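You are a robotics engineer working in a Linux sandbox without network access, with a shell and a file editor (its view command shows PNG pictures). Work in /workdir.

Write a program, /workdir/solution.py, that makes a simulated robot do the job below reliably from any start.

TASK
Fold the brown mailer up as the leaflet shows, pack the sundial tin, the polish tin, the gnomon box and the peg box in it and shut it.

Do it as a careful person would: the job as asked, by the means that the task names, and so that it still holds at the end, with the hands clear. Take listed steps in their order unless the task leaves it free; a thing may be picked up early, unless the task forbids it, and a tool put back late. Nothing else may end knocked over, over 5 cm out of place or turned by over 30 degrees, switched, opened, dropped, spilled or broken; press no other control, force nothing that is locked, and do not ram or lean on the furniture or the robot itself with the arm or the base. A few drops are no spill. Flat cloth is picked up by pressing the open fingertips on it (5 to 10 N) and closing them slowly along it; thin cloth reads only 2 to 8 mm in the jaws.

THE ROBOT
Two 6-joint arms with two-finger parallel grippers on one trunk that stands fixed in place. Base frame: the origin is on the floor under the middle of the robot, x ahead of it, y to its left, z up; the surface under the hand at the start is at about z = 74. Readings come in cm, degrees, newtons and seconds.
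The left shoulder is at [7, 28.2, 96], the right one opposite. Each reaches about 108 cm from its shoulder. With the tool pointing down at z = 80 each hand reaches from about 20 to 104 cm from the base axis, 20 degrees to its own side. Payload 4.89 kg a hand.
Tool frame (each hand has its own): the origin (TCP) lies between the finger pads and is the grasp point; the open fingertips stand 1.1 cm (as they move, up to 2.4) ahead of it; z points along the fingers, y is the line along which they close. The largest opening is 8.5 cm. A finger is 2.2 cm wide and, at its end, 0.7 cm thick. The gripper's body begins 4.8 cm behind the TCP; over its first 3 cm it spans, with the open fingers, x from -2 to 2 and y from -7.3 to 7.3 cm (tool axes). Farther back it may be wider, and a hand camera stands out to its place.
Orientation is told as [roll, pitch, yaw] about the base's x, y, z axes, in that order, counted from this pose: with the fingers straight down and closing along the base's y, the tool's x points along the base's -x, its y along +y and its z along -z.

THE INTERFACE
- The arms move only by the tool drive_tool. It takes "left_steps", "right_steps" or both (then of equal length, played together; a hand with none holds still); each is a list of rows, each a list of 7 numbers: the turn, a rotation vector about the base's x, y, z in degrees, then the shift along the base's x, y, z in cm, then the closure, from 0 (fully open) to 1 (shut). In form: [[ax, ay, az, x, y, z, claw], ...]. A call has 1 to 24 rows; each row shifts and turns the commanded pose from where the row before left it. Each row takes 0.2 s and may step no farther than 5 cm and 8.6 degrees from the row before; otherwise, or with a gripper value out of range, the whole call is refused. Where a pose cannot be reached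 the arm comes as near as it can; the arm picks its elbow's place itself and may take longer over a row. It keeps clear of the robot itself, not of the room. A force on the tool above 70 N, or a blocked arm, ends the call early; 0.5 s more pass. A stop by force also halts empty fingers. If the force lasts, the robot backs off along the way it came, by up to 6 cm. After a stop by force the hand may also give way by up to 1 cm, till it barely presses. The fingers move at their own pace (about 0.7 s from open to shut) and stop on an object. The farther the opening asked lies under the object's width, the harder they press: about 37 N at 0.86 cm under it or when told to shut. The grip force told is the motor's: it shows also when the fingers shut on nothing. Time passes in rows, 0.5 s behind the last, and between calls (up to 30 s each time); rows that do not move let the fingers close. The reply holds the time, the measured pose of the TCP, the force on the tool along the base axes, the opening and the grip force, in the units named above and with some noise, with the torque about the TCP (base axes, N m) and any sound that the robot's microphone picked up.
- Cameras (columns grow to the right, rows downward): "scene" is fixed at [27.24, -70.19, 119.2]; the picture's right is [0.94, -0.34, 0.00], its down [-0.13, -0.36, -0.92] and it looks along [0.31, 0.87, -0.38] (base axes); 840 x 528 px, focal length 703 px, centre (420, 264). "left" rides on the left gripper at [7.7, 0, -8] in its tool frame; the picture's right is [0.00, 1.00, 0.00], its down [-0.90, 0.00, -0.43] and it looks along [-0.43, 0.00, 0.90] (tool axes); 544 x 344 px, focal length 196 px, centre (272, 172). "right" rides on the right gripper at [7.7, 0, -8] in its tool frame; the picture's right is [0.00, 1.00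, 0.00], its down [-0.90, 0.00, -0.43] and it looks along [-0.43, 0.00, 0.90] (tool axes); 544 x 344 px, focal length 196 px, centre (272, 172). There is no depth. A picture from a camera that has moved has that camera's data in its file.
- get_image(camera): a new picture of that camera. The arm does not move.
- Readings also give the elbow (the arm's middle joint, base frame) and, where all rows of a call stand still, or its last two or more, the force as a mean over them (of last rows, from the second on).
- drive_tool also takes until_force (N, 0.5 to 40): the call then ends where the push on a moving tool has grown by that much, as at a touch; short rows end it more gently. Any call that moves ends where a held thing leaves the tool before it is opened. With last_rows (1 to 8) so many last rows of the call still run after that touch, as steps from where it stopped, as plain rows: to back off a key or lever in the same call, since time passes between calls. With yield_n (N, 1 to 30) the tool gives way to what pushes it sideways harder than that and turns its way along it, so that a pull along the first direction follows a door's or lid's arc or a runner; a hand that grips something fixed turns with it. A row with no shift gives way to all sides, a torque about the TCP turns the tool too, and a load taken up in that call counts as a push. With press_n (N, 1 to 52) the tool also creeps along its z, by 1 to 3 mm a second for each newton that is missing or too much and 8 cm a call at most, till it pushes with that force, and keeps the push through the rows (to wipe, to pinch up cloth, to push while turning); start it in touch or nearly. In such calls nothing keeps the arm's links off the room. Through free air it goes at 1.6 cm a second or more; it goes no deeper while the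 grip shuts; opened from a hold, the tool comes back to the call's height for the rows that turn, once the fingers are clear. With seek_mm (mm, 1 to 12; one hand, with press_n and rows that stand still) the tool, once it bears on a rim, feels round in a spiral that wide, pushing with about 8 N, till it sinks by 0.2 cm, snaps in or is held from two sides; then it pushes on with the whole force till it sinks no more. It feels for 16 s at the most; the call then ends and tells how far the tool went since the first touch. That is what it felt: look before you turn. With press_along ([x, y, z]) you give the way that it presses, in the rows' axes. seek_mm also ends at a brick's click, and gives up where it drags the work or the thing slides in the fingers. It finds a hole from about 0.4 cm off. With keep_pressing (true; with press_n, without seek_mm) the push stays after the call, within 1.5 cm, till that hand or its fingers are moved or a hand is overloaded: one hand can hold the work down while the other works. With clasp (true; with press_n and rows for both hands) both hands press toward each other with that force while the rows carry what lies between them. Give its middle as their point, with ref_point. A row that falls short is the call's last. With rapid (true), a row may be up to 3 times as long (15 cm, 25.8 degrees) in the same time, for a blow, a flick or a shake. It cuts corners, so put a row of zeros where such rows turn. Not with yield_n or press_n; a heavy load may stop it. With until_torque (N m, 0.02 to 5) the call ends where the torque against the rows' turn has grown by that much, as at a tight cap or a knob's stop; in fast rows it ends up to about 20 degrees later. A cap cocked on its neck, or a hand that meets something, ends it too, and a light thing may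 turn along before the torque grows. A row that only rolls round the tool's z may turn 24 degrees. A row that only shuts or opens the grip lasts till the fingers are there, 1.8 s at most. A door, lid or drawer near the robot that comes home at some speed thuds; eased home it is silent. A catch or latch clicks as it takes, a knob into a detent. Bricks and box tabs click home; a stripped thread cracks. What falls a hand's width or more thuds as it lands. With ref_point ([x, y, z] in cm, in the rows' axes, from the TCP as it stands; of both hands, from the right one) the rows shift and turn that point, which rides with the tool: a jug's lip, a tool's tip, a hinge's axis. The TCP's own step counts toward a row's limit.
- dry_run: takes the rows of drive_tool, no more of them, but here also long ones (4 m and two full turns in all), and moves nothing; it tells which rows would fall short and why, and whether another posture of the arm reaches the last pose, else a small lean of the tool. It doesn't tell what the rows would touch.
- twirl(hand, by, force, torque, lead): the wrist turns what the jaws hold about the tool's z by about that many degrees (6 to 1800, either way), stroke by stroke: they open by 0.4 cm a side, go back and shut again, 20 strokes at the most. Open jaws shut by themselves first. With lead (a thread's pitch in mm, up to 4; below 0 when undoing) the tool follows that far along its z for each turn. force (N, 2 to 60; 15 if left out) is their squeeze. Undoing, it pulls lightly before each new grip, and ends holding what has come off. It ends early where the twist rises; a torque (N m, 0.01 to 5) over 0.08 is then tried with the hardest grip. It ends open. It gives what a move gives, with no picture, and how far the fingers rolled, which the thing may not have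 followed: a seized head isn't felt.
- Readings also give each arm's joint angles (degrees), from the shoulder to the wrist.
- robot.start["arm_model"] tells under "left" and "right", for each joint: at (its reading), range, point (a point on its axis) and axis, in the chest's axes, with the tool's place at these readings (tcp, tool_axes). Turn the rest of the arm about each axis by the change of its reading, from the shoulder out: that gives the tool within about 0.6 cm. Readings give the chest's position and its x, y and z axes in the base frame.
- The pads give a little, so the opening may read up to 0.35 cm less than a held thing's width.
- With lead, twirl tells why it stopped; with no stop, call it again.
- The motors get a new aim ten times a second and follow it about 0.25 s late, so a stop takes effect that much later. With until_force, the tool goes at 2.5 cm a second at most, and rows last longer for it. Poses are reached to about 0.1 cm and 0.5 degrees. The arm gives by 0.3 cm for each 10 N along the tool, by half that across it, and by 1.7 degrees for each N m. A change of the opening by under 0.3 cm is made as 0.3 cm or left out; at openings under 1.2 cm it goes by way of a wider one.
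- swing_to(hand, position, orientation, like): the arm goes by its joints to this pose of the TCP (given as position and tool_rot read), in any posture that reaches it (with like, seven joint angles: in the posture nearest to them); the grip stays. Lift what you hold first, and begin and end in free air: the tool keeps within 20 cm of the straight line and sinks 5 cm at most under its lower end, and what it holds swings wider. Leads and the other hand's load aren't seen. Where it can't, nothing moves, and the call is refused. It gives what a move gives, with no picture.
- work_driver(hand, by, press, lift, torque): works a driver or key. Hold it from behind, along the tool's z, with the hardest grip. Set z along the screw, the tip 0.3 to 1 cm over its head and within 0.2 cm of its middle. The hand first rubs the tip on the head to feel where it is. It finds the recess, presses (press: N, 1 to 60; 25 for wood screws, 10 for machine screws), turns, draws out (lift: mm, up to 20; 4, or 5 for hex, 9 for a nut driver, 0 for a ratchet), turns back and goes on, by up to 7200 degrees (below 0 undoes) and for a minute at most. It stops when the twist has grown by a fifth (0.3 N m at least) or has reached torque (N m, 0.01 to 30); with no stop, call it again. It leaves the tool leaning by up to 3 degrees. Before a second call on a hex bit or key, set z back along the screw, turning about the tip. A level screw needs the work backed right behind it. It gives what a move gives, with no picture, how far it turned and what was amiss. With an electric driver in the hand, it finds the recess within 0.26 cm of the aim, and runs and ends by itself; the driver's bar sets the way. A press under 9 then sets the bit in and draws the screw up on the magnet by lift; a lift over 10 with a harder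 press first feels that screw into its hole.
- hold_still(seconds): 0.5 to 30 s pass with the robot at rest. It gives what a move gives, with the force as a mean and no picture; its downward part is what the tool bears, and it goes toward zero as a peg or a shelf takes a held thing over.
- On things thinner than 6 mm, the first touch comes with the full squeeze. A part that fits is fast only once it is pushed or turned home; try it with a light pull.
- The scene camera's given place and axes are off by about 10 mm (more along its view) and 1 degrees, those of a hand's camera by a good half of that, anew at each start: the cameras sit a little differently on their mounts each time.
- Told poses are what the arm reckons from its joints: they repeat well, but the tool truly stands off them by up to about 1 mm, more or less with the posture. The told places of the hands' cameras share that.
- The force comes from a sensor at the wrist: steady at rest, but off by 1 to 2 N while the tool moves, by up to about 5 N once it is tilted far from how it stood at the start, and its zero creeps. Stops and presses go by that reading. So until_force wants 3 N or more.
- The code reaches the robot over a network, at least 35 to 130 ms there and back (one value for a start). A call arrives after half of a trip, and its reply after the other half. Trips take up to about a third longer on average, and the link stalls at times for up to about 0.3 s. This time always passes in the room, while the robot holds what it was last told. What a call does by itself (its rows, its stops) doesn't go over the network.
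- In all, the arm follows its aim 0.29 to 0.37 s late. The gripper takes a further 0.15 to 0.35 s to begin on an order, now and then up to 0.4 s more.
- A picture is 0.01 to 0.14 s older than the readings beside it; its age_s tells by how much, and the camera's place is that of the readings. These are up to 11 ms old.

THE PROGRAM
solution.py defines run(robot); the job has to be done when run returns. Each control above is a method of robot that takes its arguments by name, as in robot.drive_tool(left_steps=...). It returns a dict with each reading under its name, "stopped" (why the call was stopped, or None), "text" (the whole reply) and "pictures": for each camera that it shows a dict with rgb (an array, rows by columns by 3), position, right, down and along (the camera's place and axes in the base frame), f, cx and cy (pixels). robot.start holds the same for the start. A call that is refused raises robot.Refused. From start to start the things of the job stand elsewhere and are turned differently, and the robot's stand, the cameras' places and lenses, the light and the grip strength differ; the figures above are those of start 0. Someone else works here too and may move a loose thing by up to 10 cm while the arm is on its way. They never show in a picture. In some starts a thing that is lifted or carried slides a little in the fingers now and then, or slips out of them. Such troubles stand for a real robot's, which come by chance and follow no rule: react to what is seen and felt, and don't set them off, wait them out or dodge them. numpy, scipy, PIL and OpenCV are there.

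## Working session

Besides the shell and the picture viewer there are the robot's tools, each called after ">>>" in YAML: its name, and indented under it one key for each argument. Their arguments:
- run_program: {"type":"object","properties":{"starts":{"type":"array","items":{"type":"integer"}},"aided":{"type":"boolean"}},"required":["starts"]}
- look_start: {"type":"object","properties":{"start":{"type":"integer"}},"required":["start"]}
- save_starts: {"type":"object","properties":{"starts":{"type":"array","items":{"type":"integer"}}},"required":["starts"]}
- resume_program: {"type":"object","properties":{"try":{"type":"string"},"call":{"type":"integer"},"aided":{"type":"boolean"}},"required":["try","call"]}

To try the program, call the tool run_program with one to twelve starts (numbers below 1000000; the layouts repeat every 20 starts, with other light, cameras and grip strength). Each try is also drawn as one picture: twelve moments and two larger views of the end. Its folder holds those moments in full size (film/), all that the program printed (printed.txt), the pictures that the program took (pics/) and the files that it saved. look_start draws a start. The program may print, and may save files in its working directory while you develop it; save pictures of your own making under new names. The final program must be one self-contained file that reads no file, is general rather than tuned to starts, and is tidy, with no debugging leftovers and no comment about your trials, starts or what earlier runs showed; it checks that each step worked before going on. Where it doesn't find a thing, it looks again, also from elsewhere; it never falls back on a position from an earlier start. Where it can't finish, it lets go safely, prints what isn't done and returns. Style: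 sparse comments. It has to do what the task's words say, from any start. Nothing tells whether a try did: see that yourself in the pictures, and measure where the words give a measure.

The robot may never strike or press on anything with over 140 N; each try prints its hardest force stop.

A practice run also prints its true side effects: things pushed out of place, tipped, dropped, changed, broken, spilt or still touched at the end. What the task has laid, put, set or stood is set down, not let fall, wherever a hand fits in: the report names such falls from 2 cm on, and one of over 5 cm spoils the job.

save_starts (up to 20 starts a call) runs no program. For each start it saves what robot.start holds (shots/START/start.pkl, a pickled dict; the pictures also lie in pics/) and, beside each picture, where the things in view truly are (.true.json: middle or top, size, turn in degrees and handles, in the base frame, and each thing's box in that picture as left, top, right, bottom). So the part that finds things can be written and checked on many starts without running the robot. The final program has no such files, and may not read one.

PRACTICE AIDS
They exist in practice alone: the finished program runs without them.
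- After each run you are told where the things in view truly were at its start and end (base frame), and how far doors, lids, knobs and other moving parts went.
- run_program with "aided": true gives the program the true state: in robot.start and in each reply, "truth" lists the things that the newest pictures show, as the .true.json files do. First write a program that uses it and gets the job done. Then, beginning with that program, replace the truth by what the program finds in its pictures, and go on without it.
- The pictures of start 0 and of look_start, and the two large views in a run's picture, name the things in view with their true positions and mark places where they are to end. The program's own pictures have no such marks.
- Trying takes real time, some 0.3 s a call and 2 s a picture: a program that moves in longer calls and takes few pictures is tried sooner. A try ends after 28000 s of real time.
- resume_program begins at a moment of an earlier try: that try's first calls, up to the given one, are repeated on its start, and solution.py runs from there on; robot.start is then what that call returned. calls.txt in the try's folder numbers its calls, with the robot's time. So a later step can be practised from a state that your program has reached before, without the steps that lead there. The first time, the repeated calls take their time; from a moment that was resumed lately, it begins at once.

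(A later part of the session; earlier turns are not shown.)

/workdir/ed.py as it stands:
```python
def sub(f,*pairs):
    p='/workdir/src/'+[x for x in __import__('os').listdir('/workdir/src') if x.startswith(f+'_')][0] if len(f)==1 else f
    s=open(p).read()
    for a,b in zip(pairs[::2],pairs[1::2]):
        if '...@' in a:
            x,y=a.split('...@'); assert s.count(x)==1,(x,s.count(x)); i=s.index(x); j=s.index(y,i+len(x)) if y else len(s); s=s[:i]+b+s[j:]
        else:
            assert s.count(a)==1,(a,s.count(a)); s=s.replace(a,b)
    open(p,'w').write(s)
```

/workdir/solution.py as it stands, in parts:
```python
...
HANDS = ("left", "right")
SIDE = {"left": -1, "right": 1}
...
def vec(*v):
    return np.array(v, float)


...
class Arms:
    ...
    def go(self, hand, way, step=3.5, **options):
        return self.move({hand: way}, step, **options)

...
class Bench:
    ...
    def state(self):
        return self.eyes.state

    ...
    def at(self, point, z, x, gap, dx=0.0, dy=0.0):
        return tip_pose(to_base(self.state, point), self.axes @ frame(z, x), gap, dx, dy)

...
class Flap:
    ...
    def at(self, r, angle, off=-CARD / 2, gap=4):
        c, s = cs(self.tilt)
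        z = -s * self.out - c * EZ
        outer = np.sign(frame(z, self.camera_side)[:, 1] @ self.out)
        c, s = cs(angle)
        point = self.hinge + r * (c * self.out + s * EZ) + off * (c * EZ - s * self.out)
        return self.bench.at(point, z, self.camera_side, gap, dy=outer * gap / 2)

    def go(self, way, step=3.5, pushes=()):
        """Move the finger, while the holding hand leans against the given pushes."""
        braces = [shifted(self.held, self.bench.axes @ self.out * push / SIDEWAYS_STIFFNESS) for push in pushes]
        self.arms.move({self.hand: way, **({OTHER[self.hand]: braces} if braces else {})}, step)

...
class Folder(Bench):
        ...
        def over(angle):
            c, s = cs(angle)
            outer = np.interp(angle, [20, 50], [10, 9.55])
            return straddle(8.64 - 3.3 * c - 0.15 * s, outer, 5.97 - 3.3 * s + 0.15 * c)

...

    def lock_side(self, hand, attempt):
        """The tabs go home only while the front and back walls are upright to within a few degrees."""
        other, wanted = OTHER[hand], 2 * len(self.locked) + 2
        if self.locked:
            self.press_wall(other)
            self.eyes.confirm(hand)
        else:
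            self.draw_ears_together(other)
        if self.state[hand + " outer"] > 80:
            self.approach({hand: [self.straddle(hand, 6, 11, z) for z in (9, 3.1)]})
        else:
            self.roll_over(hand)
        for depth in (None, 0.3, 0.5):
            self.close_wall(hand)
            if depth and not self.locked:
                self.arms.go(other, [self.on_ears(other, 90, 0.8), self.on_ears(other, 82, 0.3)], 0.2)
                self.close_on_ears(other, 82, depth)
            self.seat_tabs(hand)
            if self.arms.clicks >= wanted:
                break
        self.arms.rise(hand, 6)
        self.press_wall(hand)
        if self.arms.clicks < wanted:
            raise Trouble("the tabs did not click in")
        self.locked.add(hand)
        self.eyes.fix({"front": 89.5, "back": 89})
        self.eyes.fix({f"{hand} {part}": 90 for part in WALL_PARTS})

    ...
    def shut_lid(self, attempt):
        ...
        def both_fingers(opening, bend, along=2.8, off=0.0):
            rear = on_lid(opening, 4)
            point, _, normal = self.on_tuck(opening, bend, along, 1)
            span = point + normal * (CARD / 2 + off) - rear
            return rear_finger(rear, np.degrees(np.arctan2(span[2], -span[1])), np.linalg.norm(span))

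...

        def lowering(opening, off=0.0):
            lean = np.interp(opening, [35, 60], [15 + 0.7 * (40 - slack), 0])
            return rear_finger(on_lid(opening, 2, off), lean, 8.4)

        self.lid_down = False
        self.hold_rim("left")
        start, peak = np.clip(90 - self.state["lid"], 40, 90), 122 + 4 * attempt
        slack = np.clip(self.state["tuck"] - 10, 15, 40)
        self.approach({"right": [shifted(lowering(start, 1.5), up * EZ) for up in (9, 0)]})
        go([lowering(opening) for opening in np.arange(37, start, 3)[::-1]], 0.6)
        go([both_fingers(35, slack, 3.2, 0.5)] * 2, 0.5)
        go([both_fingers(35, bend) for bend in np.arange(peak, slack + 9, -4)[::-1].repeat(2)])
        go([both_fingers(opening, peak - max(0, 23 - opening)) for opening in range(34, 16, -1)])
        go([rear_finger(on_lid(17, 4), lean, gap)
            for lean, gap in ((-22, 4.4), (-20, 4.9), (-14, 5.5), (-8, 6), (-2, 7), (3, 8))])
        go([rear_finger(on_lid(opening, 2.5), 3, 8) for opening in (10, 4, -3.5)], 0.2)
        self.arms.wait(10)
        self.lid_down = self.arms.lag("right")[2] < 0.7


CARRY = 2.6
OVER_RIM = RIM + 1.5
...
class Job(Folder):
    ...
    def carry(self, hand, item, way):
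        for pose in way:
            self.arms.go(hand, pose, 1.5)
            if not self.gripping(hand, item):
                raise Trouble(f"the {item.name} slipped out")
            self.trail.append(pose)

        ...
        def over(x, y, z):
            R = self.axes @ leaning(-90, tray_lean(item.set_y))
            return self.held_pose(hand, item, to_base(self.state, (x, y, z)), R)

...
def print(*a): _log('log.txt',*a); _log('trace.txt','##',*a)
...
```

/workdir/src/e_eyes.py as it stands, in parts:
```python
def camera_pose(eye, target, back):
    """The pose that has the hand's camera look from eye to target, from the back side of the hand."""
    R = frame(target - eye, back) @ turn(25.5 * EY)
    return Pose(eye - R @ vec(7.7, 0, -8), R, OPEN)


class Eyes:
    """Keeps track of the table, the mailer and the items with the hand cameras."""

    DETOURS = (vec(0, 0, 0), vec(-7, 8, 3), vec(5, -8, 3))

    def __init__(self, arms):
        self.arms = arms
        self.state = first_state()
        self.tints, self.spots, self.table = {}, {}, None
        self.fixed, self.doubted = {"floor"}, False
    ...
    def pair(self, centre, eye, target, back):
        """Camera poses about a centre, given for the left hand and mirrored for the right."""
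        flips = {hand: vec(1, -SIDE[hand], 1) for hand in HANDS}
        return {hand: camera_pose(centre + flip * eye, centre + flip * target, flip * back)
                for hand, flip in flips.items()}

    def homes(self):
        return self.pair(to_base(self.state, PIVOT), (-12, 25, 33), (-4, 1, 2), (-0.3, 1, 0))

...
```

>>> resume_program:
  try: "050_start49"
  call: 535
  aided: true

```text
start 49: the program ran to its end; ended at 1314 s after 65 calls; force stops 0; side effects: order dial was dropped, not set down; order pegs was dropped, not set down; sundial tin was let fall 7 cm into its place; peg box was let fall 5 cm into its place; picture: runs/053_start49/film.png
truly, at the start (base frame, cm): brown mailer middle [43.9, -4.1, 74.1], turned -57.0 degrees; sundial tin middle [54.9, -26.5, 74.9], turned 105.0 degrees; brown mailer inside top [44.2, -3.9, 74.3], turned -57.0 degrees; polish tin middle [33.9, -24.0, 74.9], turned -24.0 degrees; gnomon box middle [69.6, 26.7, 74.8], turned -68.0 degrees; peg box middle [47.1, 28.6, 74.8], turned -80.0 degrees; brown mailer left lid wing middle [52.8, 14.1, 74.1], turned to 0.0 degrees (shut 90.0, open 0.0); brown mailer left back ear middle [44.7, 10.3, 74.1], turned to 0.0 degrees (shut 90.0, open 0.0); brown mailer lid middle [58.4, 5.4, 74.1], turned to -0.0 degrees (shut 90.0, open 0.0); brown mailer tuck flap middle [65.3, 10.0, 74.1], turned to -0.0 degrees (shut 90.0, open 0.0); brown mailer back wall middle [51.2, 0.7, 74.1], turned to -0.0 degrees (shut 90.0, open 0.0); brown mailer right inner wall middle [54.1, -19.7, 74.1], turned to 0.0 degrees (shut 90.0, open 0.0); brown mailer left wall top middle [35.3, 8.8, 74.1], turned to 0.0 degrees (shut 90.0, open 0.0); brown mailer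 left outer wall middle [37.1, 6.1, 74.1], turned to -0.0 degrees (shut 90.0, open 0.0); brown mailer left inner wall middle [33.6, 11.4, 74.1], turned to 0.0 degrees (shut 90.0, open 0.0); brown mailer right wall top middle [52.4, -17.1, 74.1], turned to 0.0 degrees (shut 90.0, open 0.0)
truly, at the end (base frame, cm): brown mailer right wall top middle [44.9, -9.7, 79.9], turned to 90.8 degrees (shut 90.0, open 0.0); brown mailer left wall top middle [44.0, 8.4, 79.9], turned to 93.2 degrees (shut 90.0, open 0.0); brown mailer right lid wing middle [44.8, -8.8, 77.6], turned to 91.7 degrees (shut 90.0, open 0.0); brown mailer left lid wing middle [44.1, 7.5, 77.6], turned to 90.4 degrees (shut 90.0, open 0.0); brown mailer right outer wall middle [44.9, -10.0, 77.1], turned to 89.5 degrees (shut 90.0, open 0.0); brown mailer left outer wall middle [44.0, 8.7, 77.1], turned to 89.5 degrees (shut 90.0, open 0.0); brown mailer right inner wall middle [44.9, -9.3, 77.1], turned to 88.5 degrees (shut 90.0, open 0.0); brown mailer left inner wall middle [44.0, 8.0, 77.1], turned to 86.1 degrees (shut 90.0, open 0.0); brown mailer lid middle [44.5, -0.6, 79.7], turned to 91.1 degrees (shut 90.0, open 0.0); brown mailer front wall middle [38.5, -0.9, 77.0], turned to 89.2 degrees (shut 90.0, open 0.0)
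truly, parts that move: brown mailer left lid wing turns from 90 (shut) to 0 (open) degrees: 0 at the start, -2.1 to 155.7 on the way, 90.4 at the end; brown mailer left back ear turns from 90 (shut) to 0 (open) degrees: 0 at the start, 0 to 143.4 on the way, 89.5 at the end; brown mailer lid turns from 90 (shut) to 0 (open) degrees: -0 at the start, -6.5 to 91.1 on the way, 91.1 at the end; brown mailer tuck flap turns from 90 (shut) to 0 (open) degrees: -0 at the start, -38.8 to 116.2 on the way, 88.4 at the end; brown mailer back wall turns from 90 (shut) to 0 (open) degrees: -0 at the start, -0 to 124.5 on the way, 89.4 at the end; brown mailer right inner wall turns from 90 (shut) to 0 (open) degrees: 0 at the start, 0 to 110.6 on the way, 88.5 at the end; brown mailer left wall top turns from 90 (shut) to 0 (open) degrees: 0 at the start, 0 to 99.7 on the way, 93.2 at the end; brown mailer left outer wall turns from 90 (shut) to 0 (open) degrees: -0 at the start, -0 to 90.4 on the way, 89.5 at the end
```

```bash
cd /workdir && ./G '053*' trace | grep "w=\|##\|shut_lid" | cut -c1-170
```

```text
1144 ## STEP 10 c535 fold the left wing
1165 c542 sweep_in |l[-5.28 4.16 9.84] F[-2 -2 1] g0.0 G20 lid=-3 lw=156 
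1176 c544 sweep_in |l[-10.3 3.21 9.77] F[0 0 1] g0.0 G20 lw=90 
1183 ## look c550 [0.85, 0.84] (44.3,-0.6,-87.2) err(0.00,0.05,0.8) front90 back89 tuck0/5 lfe90/90 lbe90 lw94/90 lo90/90 ls90/93 li90 rfe90/90 rbe90/90 ro90/90 rs90/91 r
1183 ## STEP 11 c550 fold the right wing
1202 c557 sweep_in |r[5.32 4.18 9.86] F[0 -1 4] g0.0 G25 rw=156 
1213 c559 sweep_in |r[10.36 3.28 9.86] F[-3 -1 4] g0.0 G26 rw=92 
1220 ## look c565 [0.85, 0.85] (44.3,-0.5,-87.5) err(-0.02,0.05,0.5) tuck0/5 lw94/90 ls90/93 li90/86 rw94/92
1220 ## STEP 12 c565 fold the tuck flap
1256 ## look c581 [0.85, 0.86] (44.4,-0.6,-87.0) err(-0.03,0.02,-0.0) tuck51/48 lw95/90 ls90/93 li90/86
1256 ## STEP 13 c581 shut the lid
1275 c588 shut_lid |r[0.92 -5.56 12.88] F[0 0 4] g8.5 tuck=48 lid=50 
1277 c589 shut_lid |r[0.95 -3.3 11.7] F[0 -1 4] g7.18 lid=52 
1283 c590 shut_lid |r[0.93 -2.66 10.38] F[1 -3 3] g4.91 tuck=89 lid=55 
1287 c591 shut_lid |r[0.95 -2. 10.17] F[0 -3 2] g3.71 G3 tuck=116 
1291 c592 shut_lid |r[0.96 -2.95 7.52] F[-1 -1 2] g4.1 G3 tuck=111 lid=72 
1293 c593 shut_lid |r[0.93 -5.12 8.64] F[0 2 2] g8.07 tuck=102 lid=70 
1298 c594 shut_lid |r[0.94 -6.98 5.93] F[0 0 5] g8.07 tuck=88 lid=91 
1314 ## look c600 [0.85, 0.9] (44.4,-0.6,-87.3) err(-0.12,0.02,-0.3) lid85/91 tuck91/88 lw95/90 ls90/93 li90/86
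1314 ## END (sun, ([4.85, 2.59, 1.2])) (pol, ([5.42, -2.24, 1.2])) (gno, ([-5.35, 0.67, 1.1])) (peg, ([-0.62, -0.85, 1.1]))
```

```bash
cd /workdir && ./B final && awk 'length>120{print FILENAME": "FNR": "$0}' src/*.py; python3 -m pyflakes solution.py 2>&1 | head; python3 - <<'E'
import ast,re
s=open('/workdir/solution.py').read(); t=ast.parse(s)
names=[n.name for n in ast.walk(t) if isinstance(n,(ast.FunctionDef,ast.ClassDef))]+[x.id for n in t.body if isinstance(n,ast.Assign) for tg in n.targets for x in ast.walk(tg) if isinstance(x,ast.Name)]
print('unused',[n for n in names if len(re.findall(r'\b'+n+r'\b',s))<2])
for f in ast.walk(t):
    if isinstance(f,ast.FunctionDef):
        used={x.id for x in ast.walk(f) if isinstance(x,ast.Name)}
        u=[a.arg for a in f.args.args if a.arg not in used]
        if u: print(f.name,u)
print([l.strip() for l in s.split('\n') if '#' in l])
E
```

```text
src/e_eyes.py: 69:         spread = {name: 8 if name in folding else 3 if state[name] > 20 else 1.5 for name in PANELS if name not in self.fixed}
src/f_fold.py: 211:         flap.go([flap.at(np.interp(angle, [43, 47, 85], [13, 11.5, 8.8]), angle, 0) for angle in range(87, 42, -4)], 0.6)
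src/g_job.py: 306:         self.carry(hand, item, [over(16 * k, -2, CARRY), over(15 * k, -2, OVER_RIM), over(item.set_x, item.set_y, OVER_RIM)])
python3.13: No module named pyflakes
unused ['run']
pair ['self']
lock_side ['attempt']
['# A stop slackens both hands, so one that was pressing is sent to its goal again.', '# From -1 (surely not card) to 1 (surely card).', '# After a doubt the mailer is measured from two clear views, which count for more than this one.', '# Here a hand that leans toward the robot would meet its own arm.']
```

View /workdir/leaf.png

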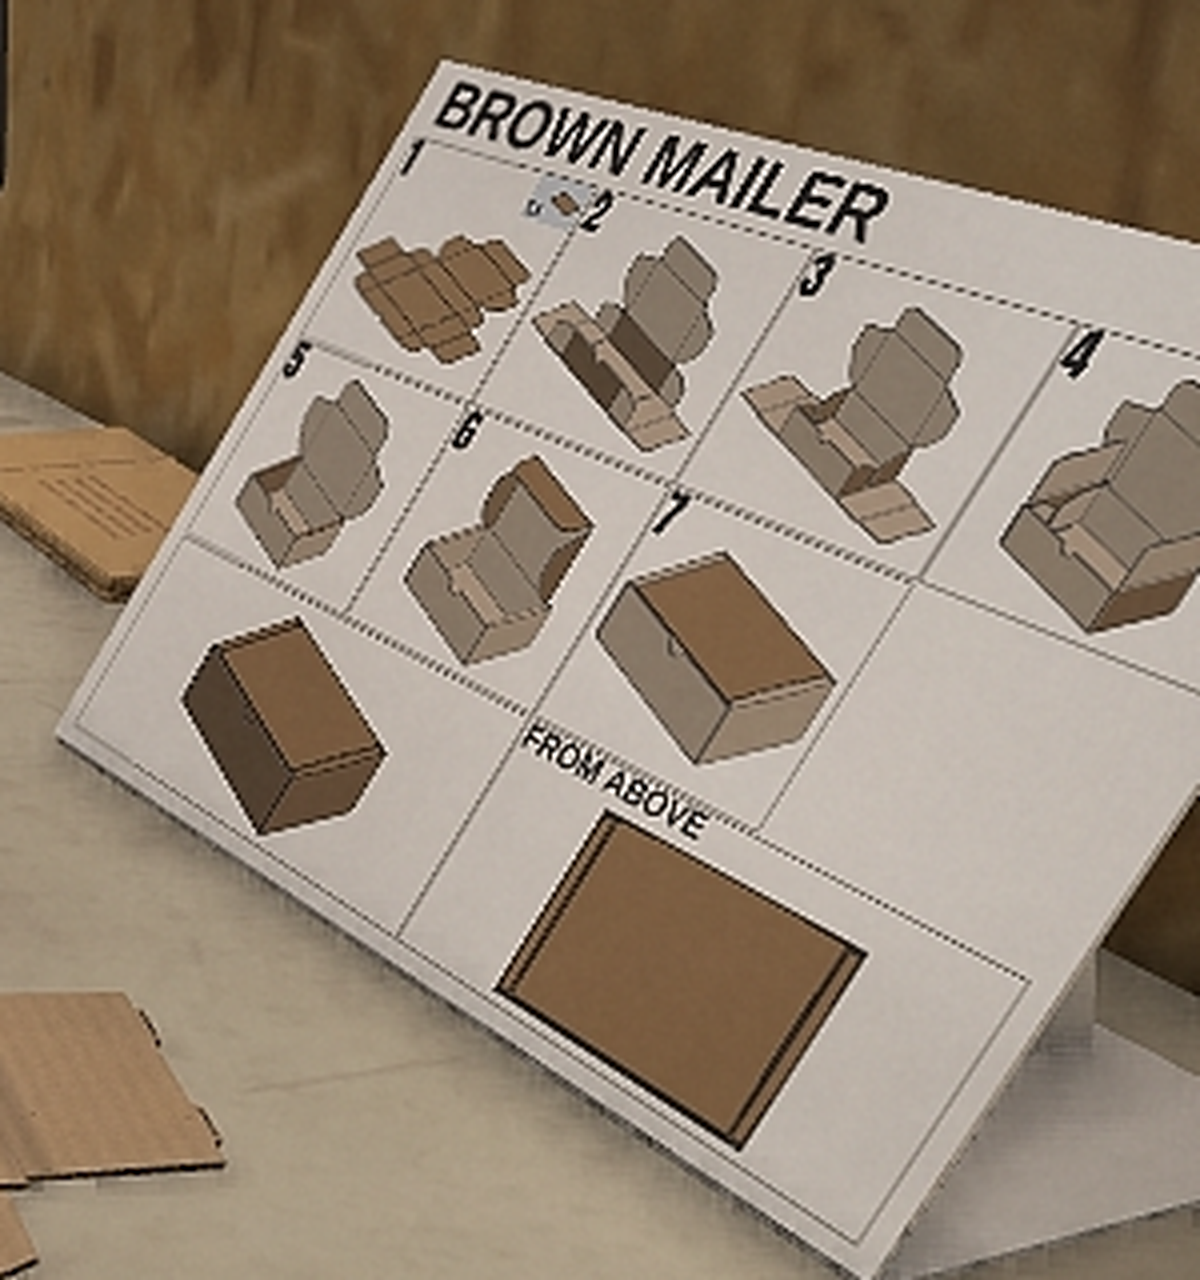

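```bash
cd /workdir && python3 - <<'E'
from ed import sub
sub('e','''        spread = {name: 8 if name in folding else 3 if state[name] > 20 else 1.5 for name in PANELS if name not in self.fixed}
''','''        spread = {name: 8 if name in folding else 3 if state[name] > 20 else 1.5
                  for name in PANELS if name not in self.fixed}
''',
'''    def pair(self, centre, eye, target, back):...@    def homes''','',
'''class Eyes:
''','''def camera_pair(centre, eye, target, back):
    """Camera poses about a centre, given for the left hand and mirrored for the right."""
    flips = {hand: vec(1, -SIDE[hand], 1) for hand in HANDS}
    return {hand: camera_pose(centre + flip * eye, centre + flip * target, flip * back) for hand, flip in flips.items()}


class Eyes:
''')
p='/workdir/src/e_eyes.py'; s=open(p).read().replace('self.pair(','camera_pair('); open(p,'w').write(s)
sub('f','''        flap.go([flap.at(np.interp(angle, [43, 47, 85], [13, 11.5, 8.8]), angle, 0) for angle in range(87, 42, -4)], 0.6)
''','''        flap.go([flap.at(np.interp(angle, [43, 47, 85], [13, 11.5, 8.8]), angle, 0)
                 for angle in range(87, 42, -4)], 0.6)
''','def lock_side(self, hand, attempt):','def lock_side(self, hand, _attempt):',
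'[15 + 0.7 * (40 - slack), 0]','[15 + 0.7 * (40 - loose), 0]',
'        slack = np.clip(self.state["tuck"]','        loose = np.clip(self.state["tuck"]',
'both_fingers(35, slack, 3.2','both_fingers(35, loose, 3.2','peak, slack + 9','peak, loose + 9')
sub('g','''        self.carry(hand, item, [over(16 * k, -2, CARRY), over(15 * k, -2, OVER_RIM), over(item.set_x, item.set_y, OVER_RIM)])
''','''        self.carry(hand, item, [over(16 * k, -2, CARRY), over(15 * k, -2, OVER_RIM),
                                over(item.set_x, item.set_y, OVER_RIM)])
''')
E
./B final && awk 'length>120' solution.py; wc solution.py; python3 -c "import solution"; rm -rf __pycache__; cp -r src dev/src_054
```

```text
 1515  8509 70238 solution.py
```

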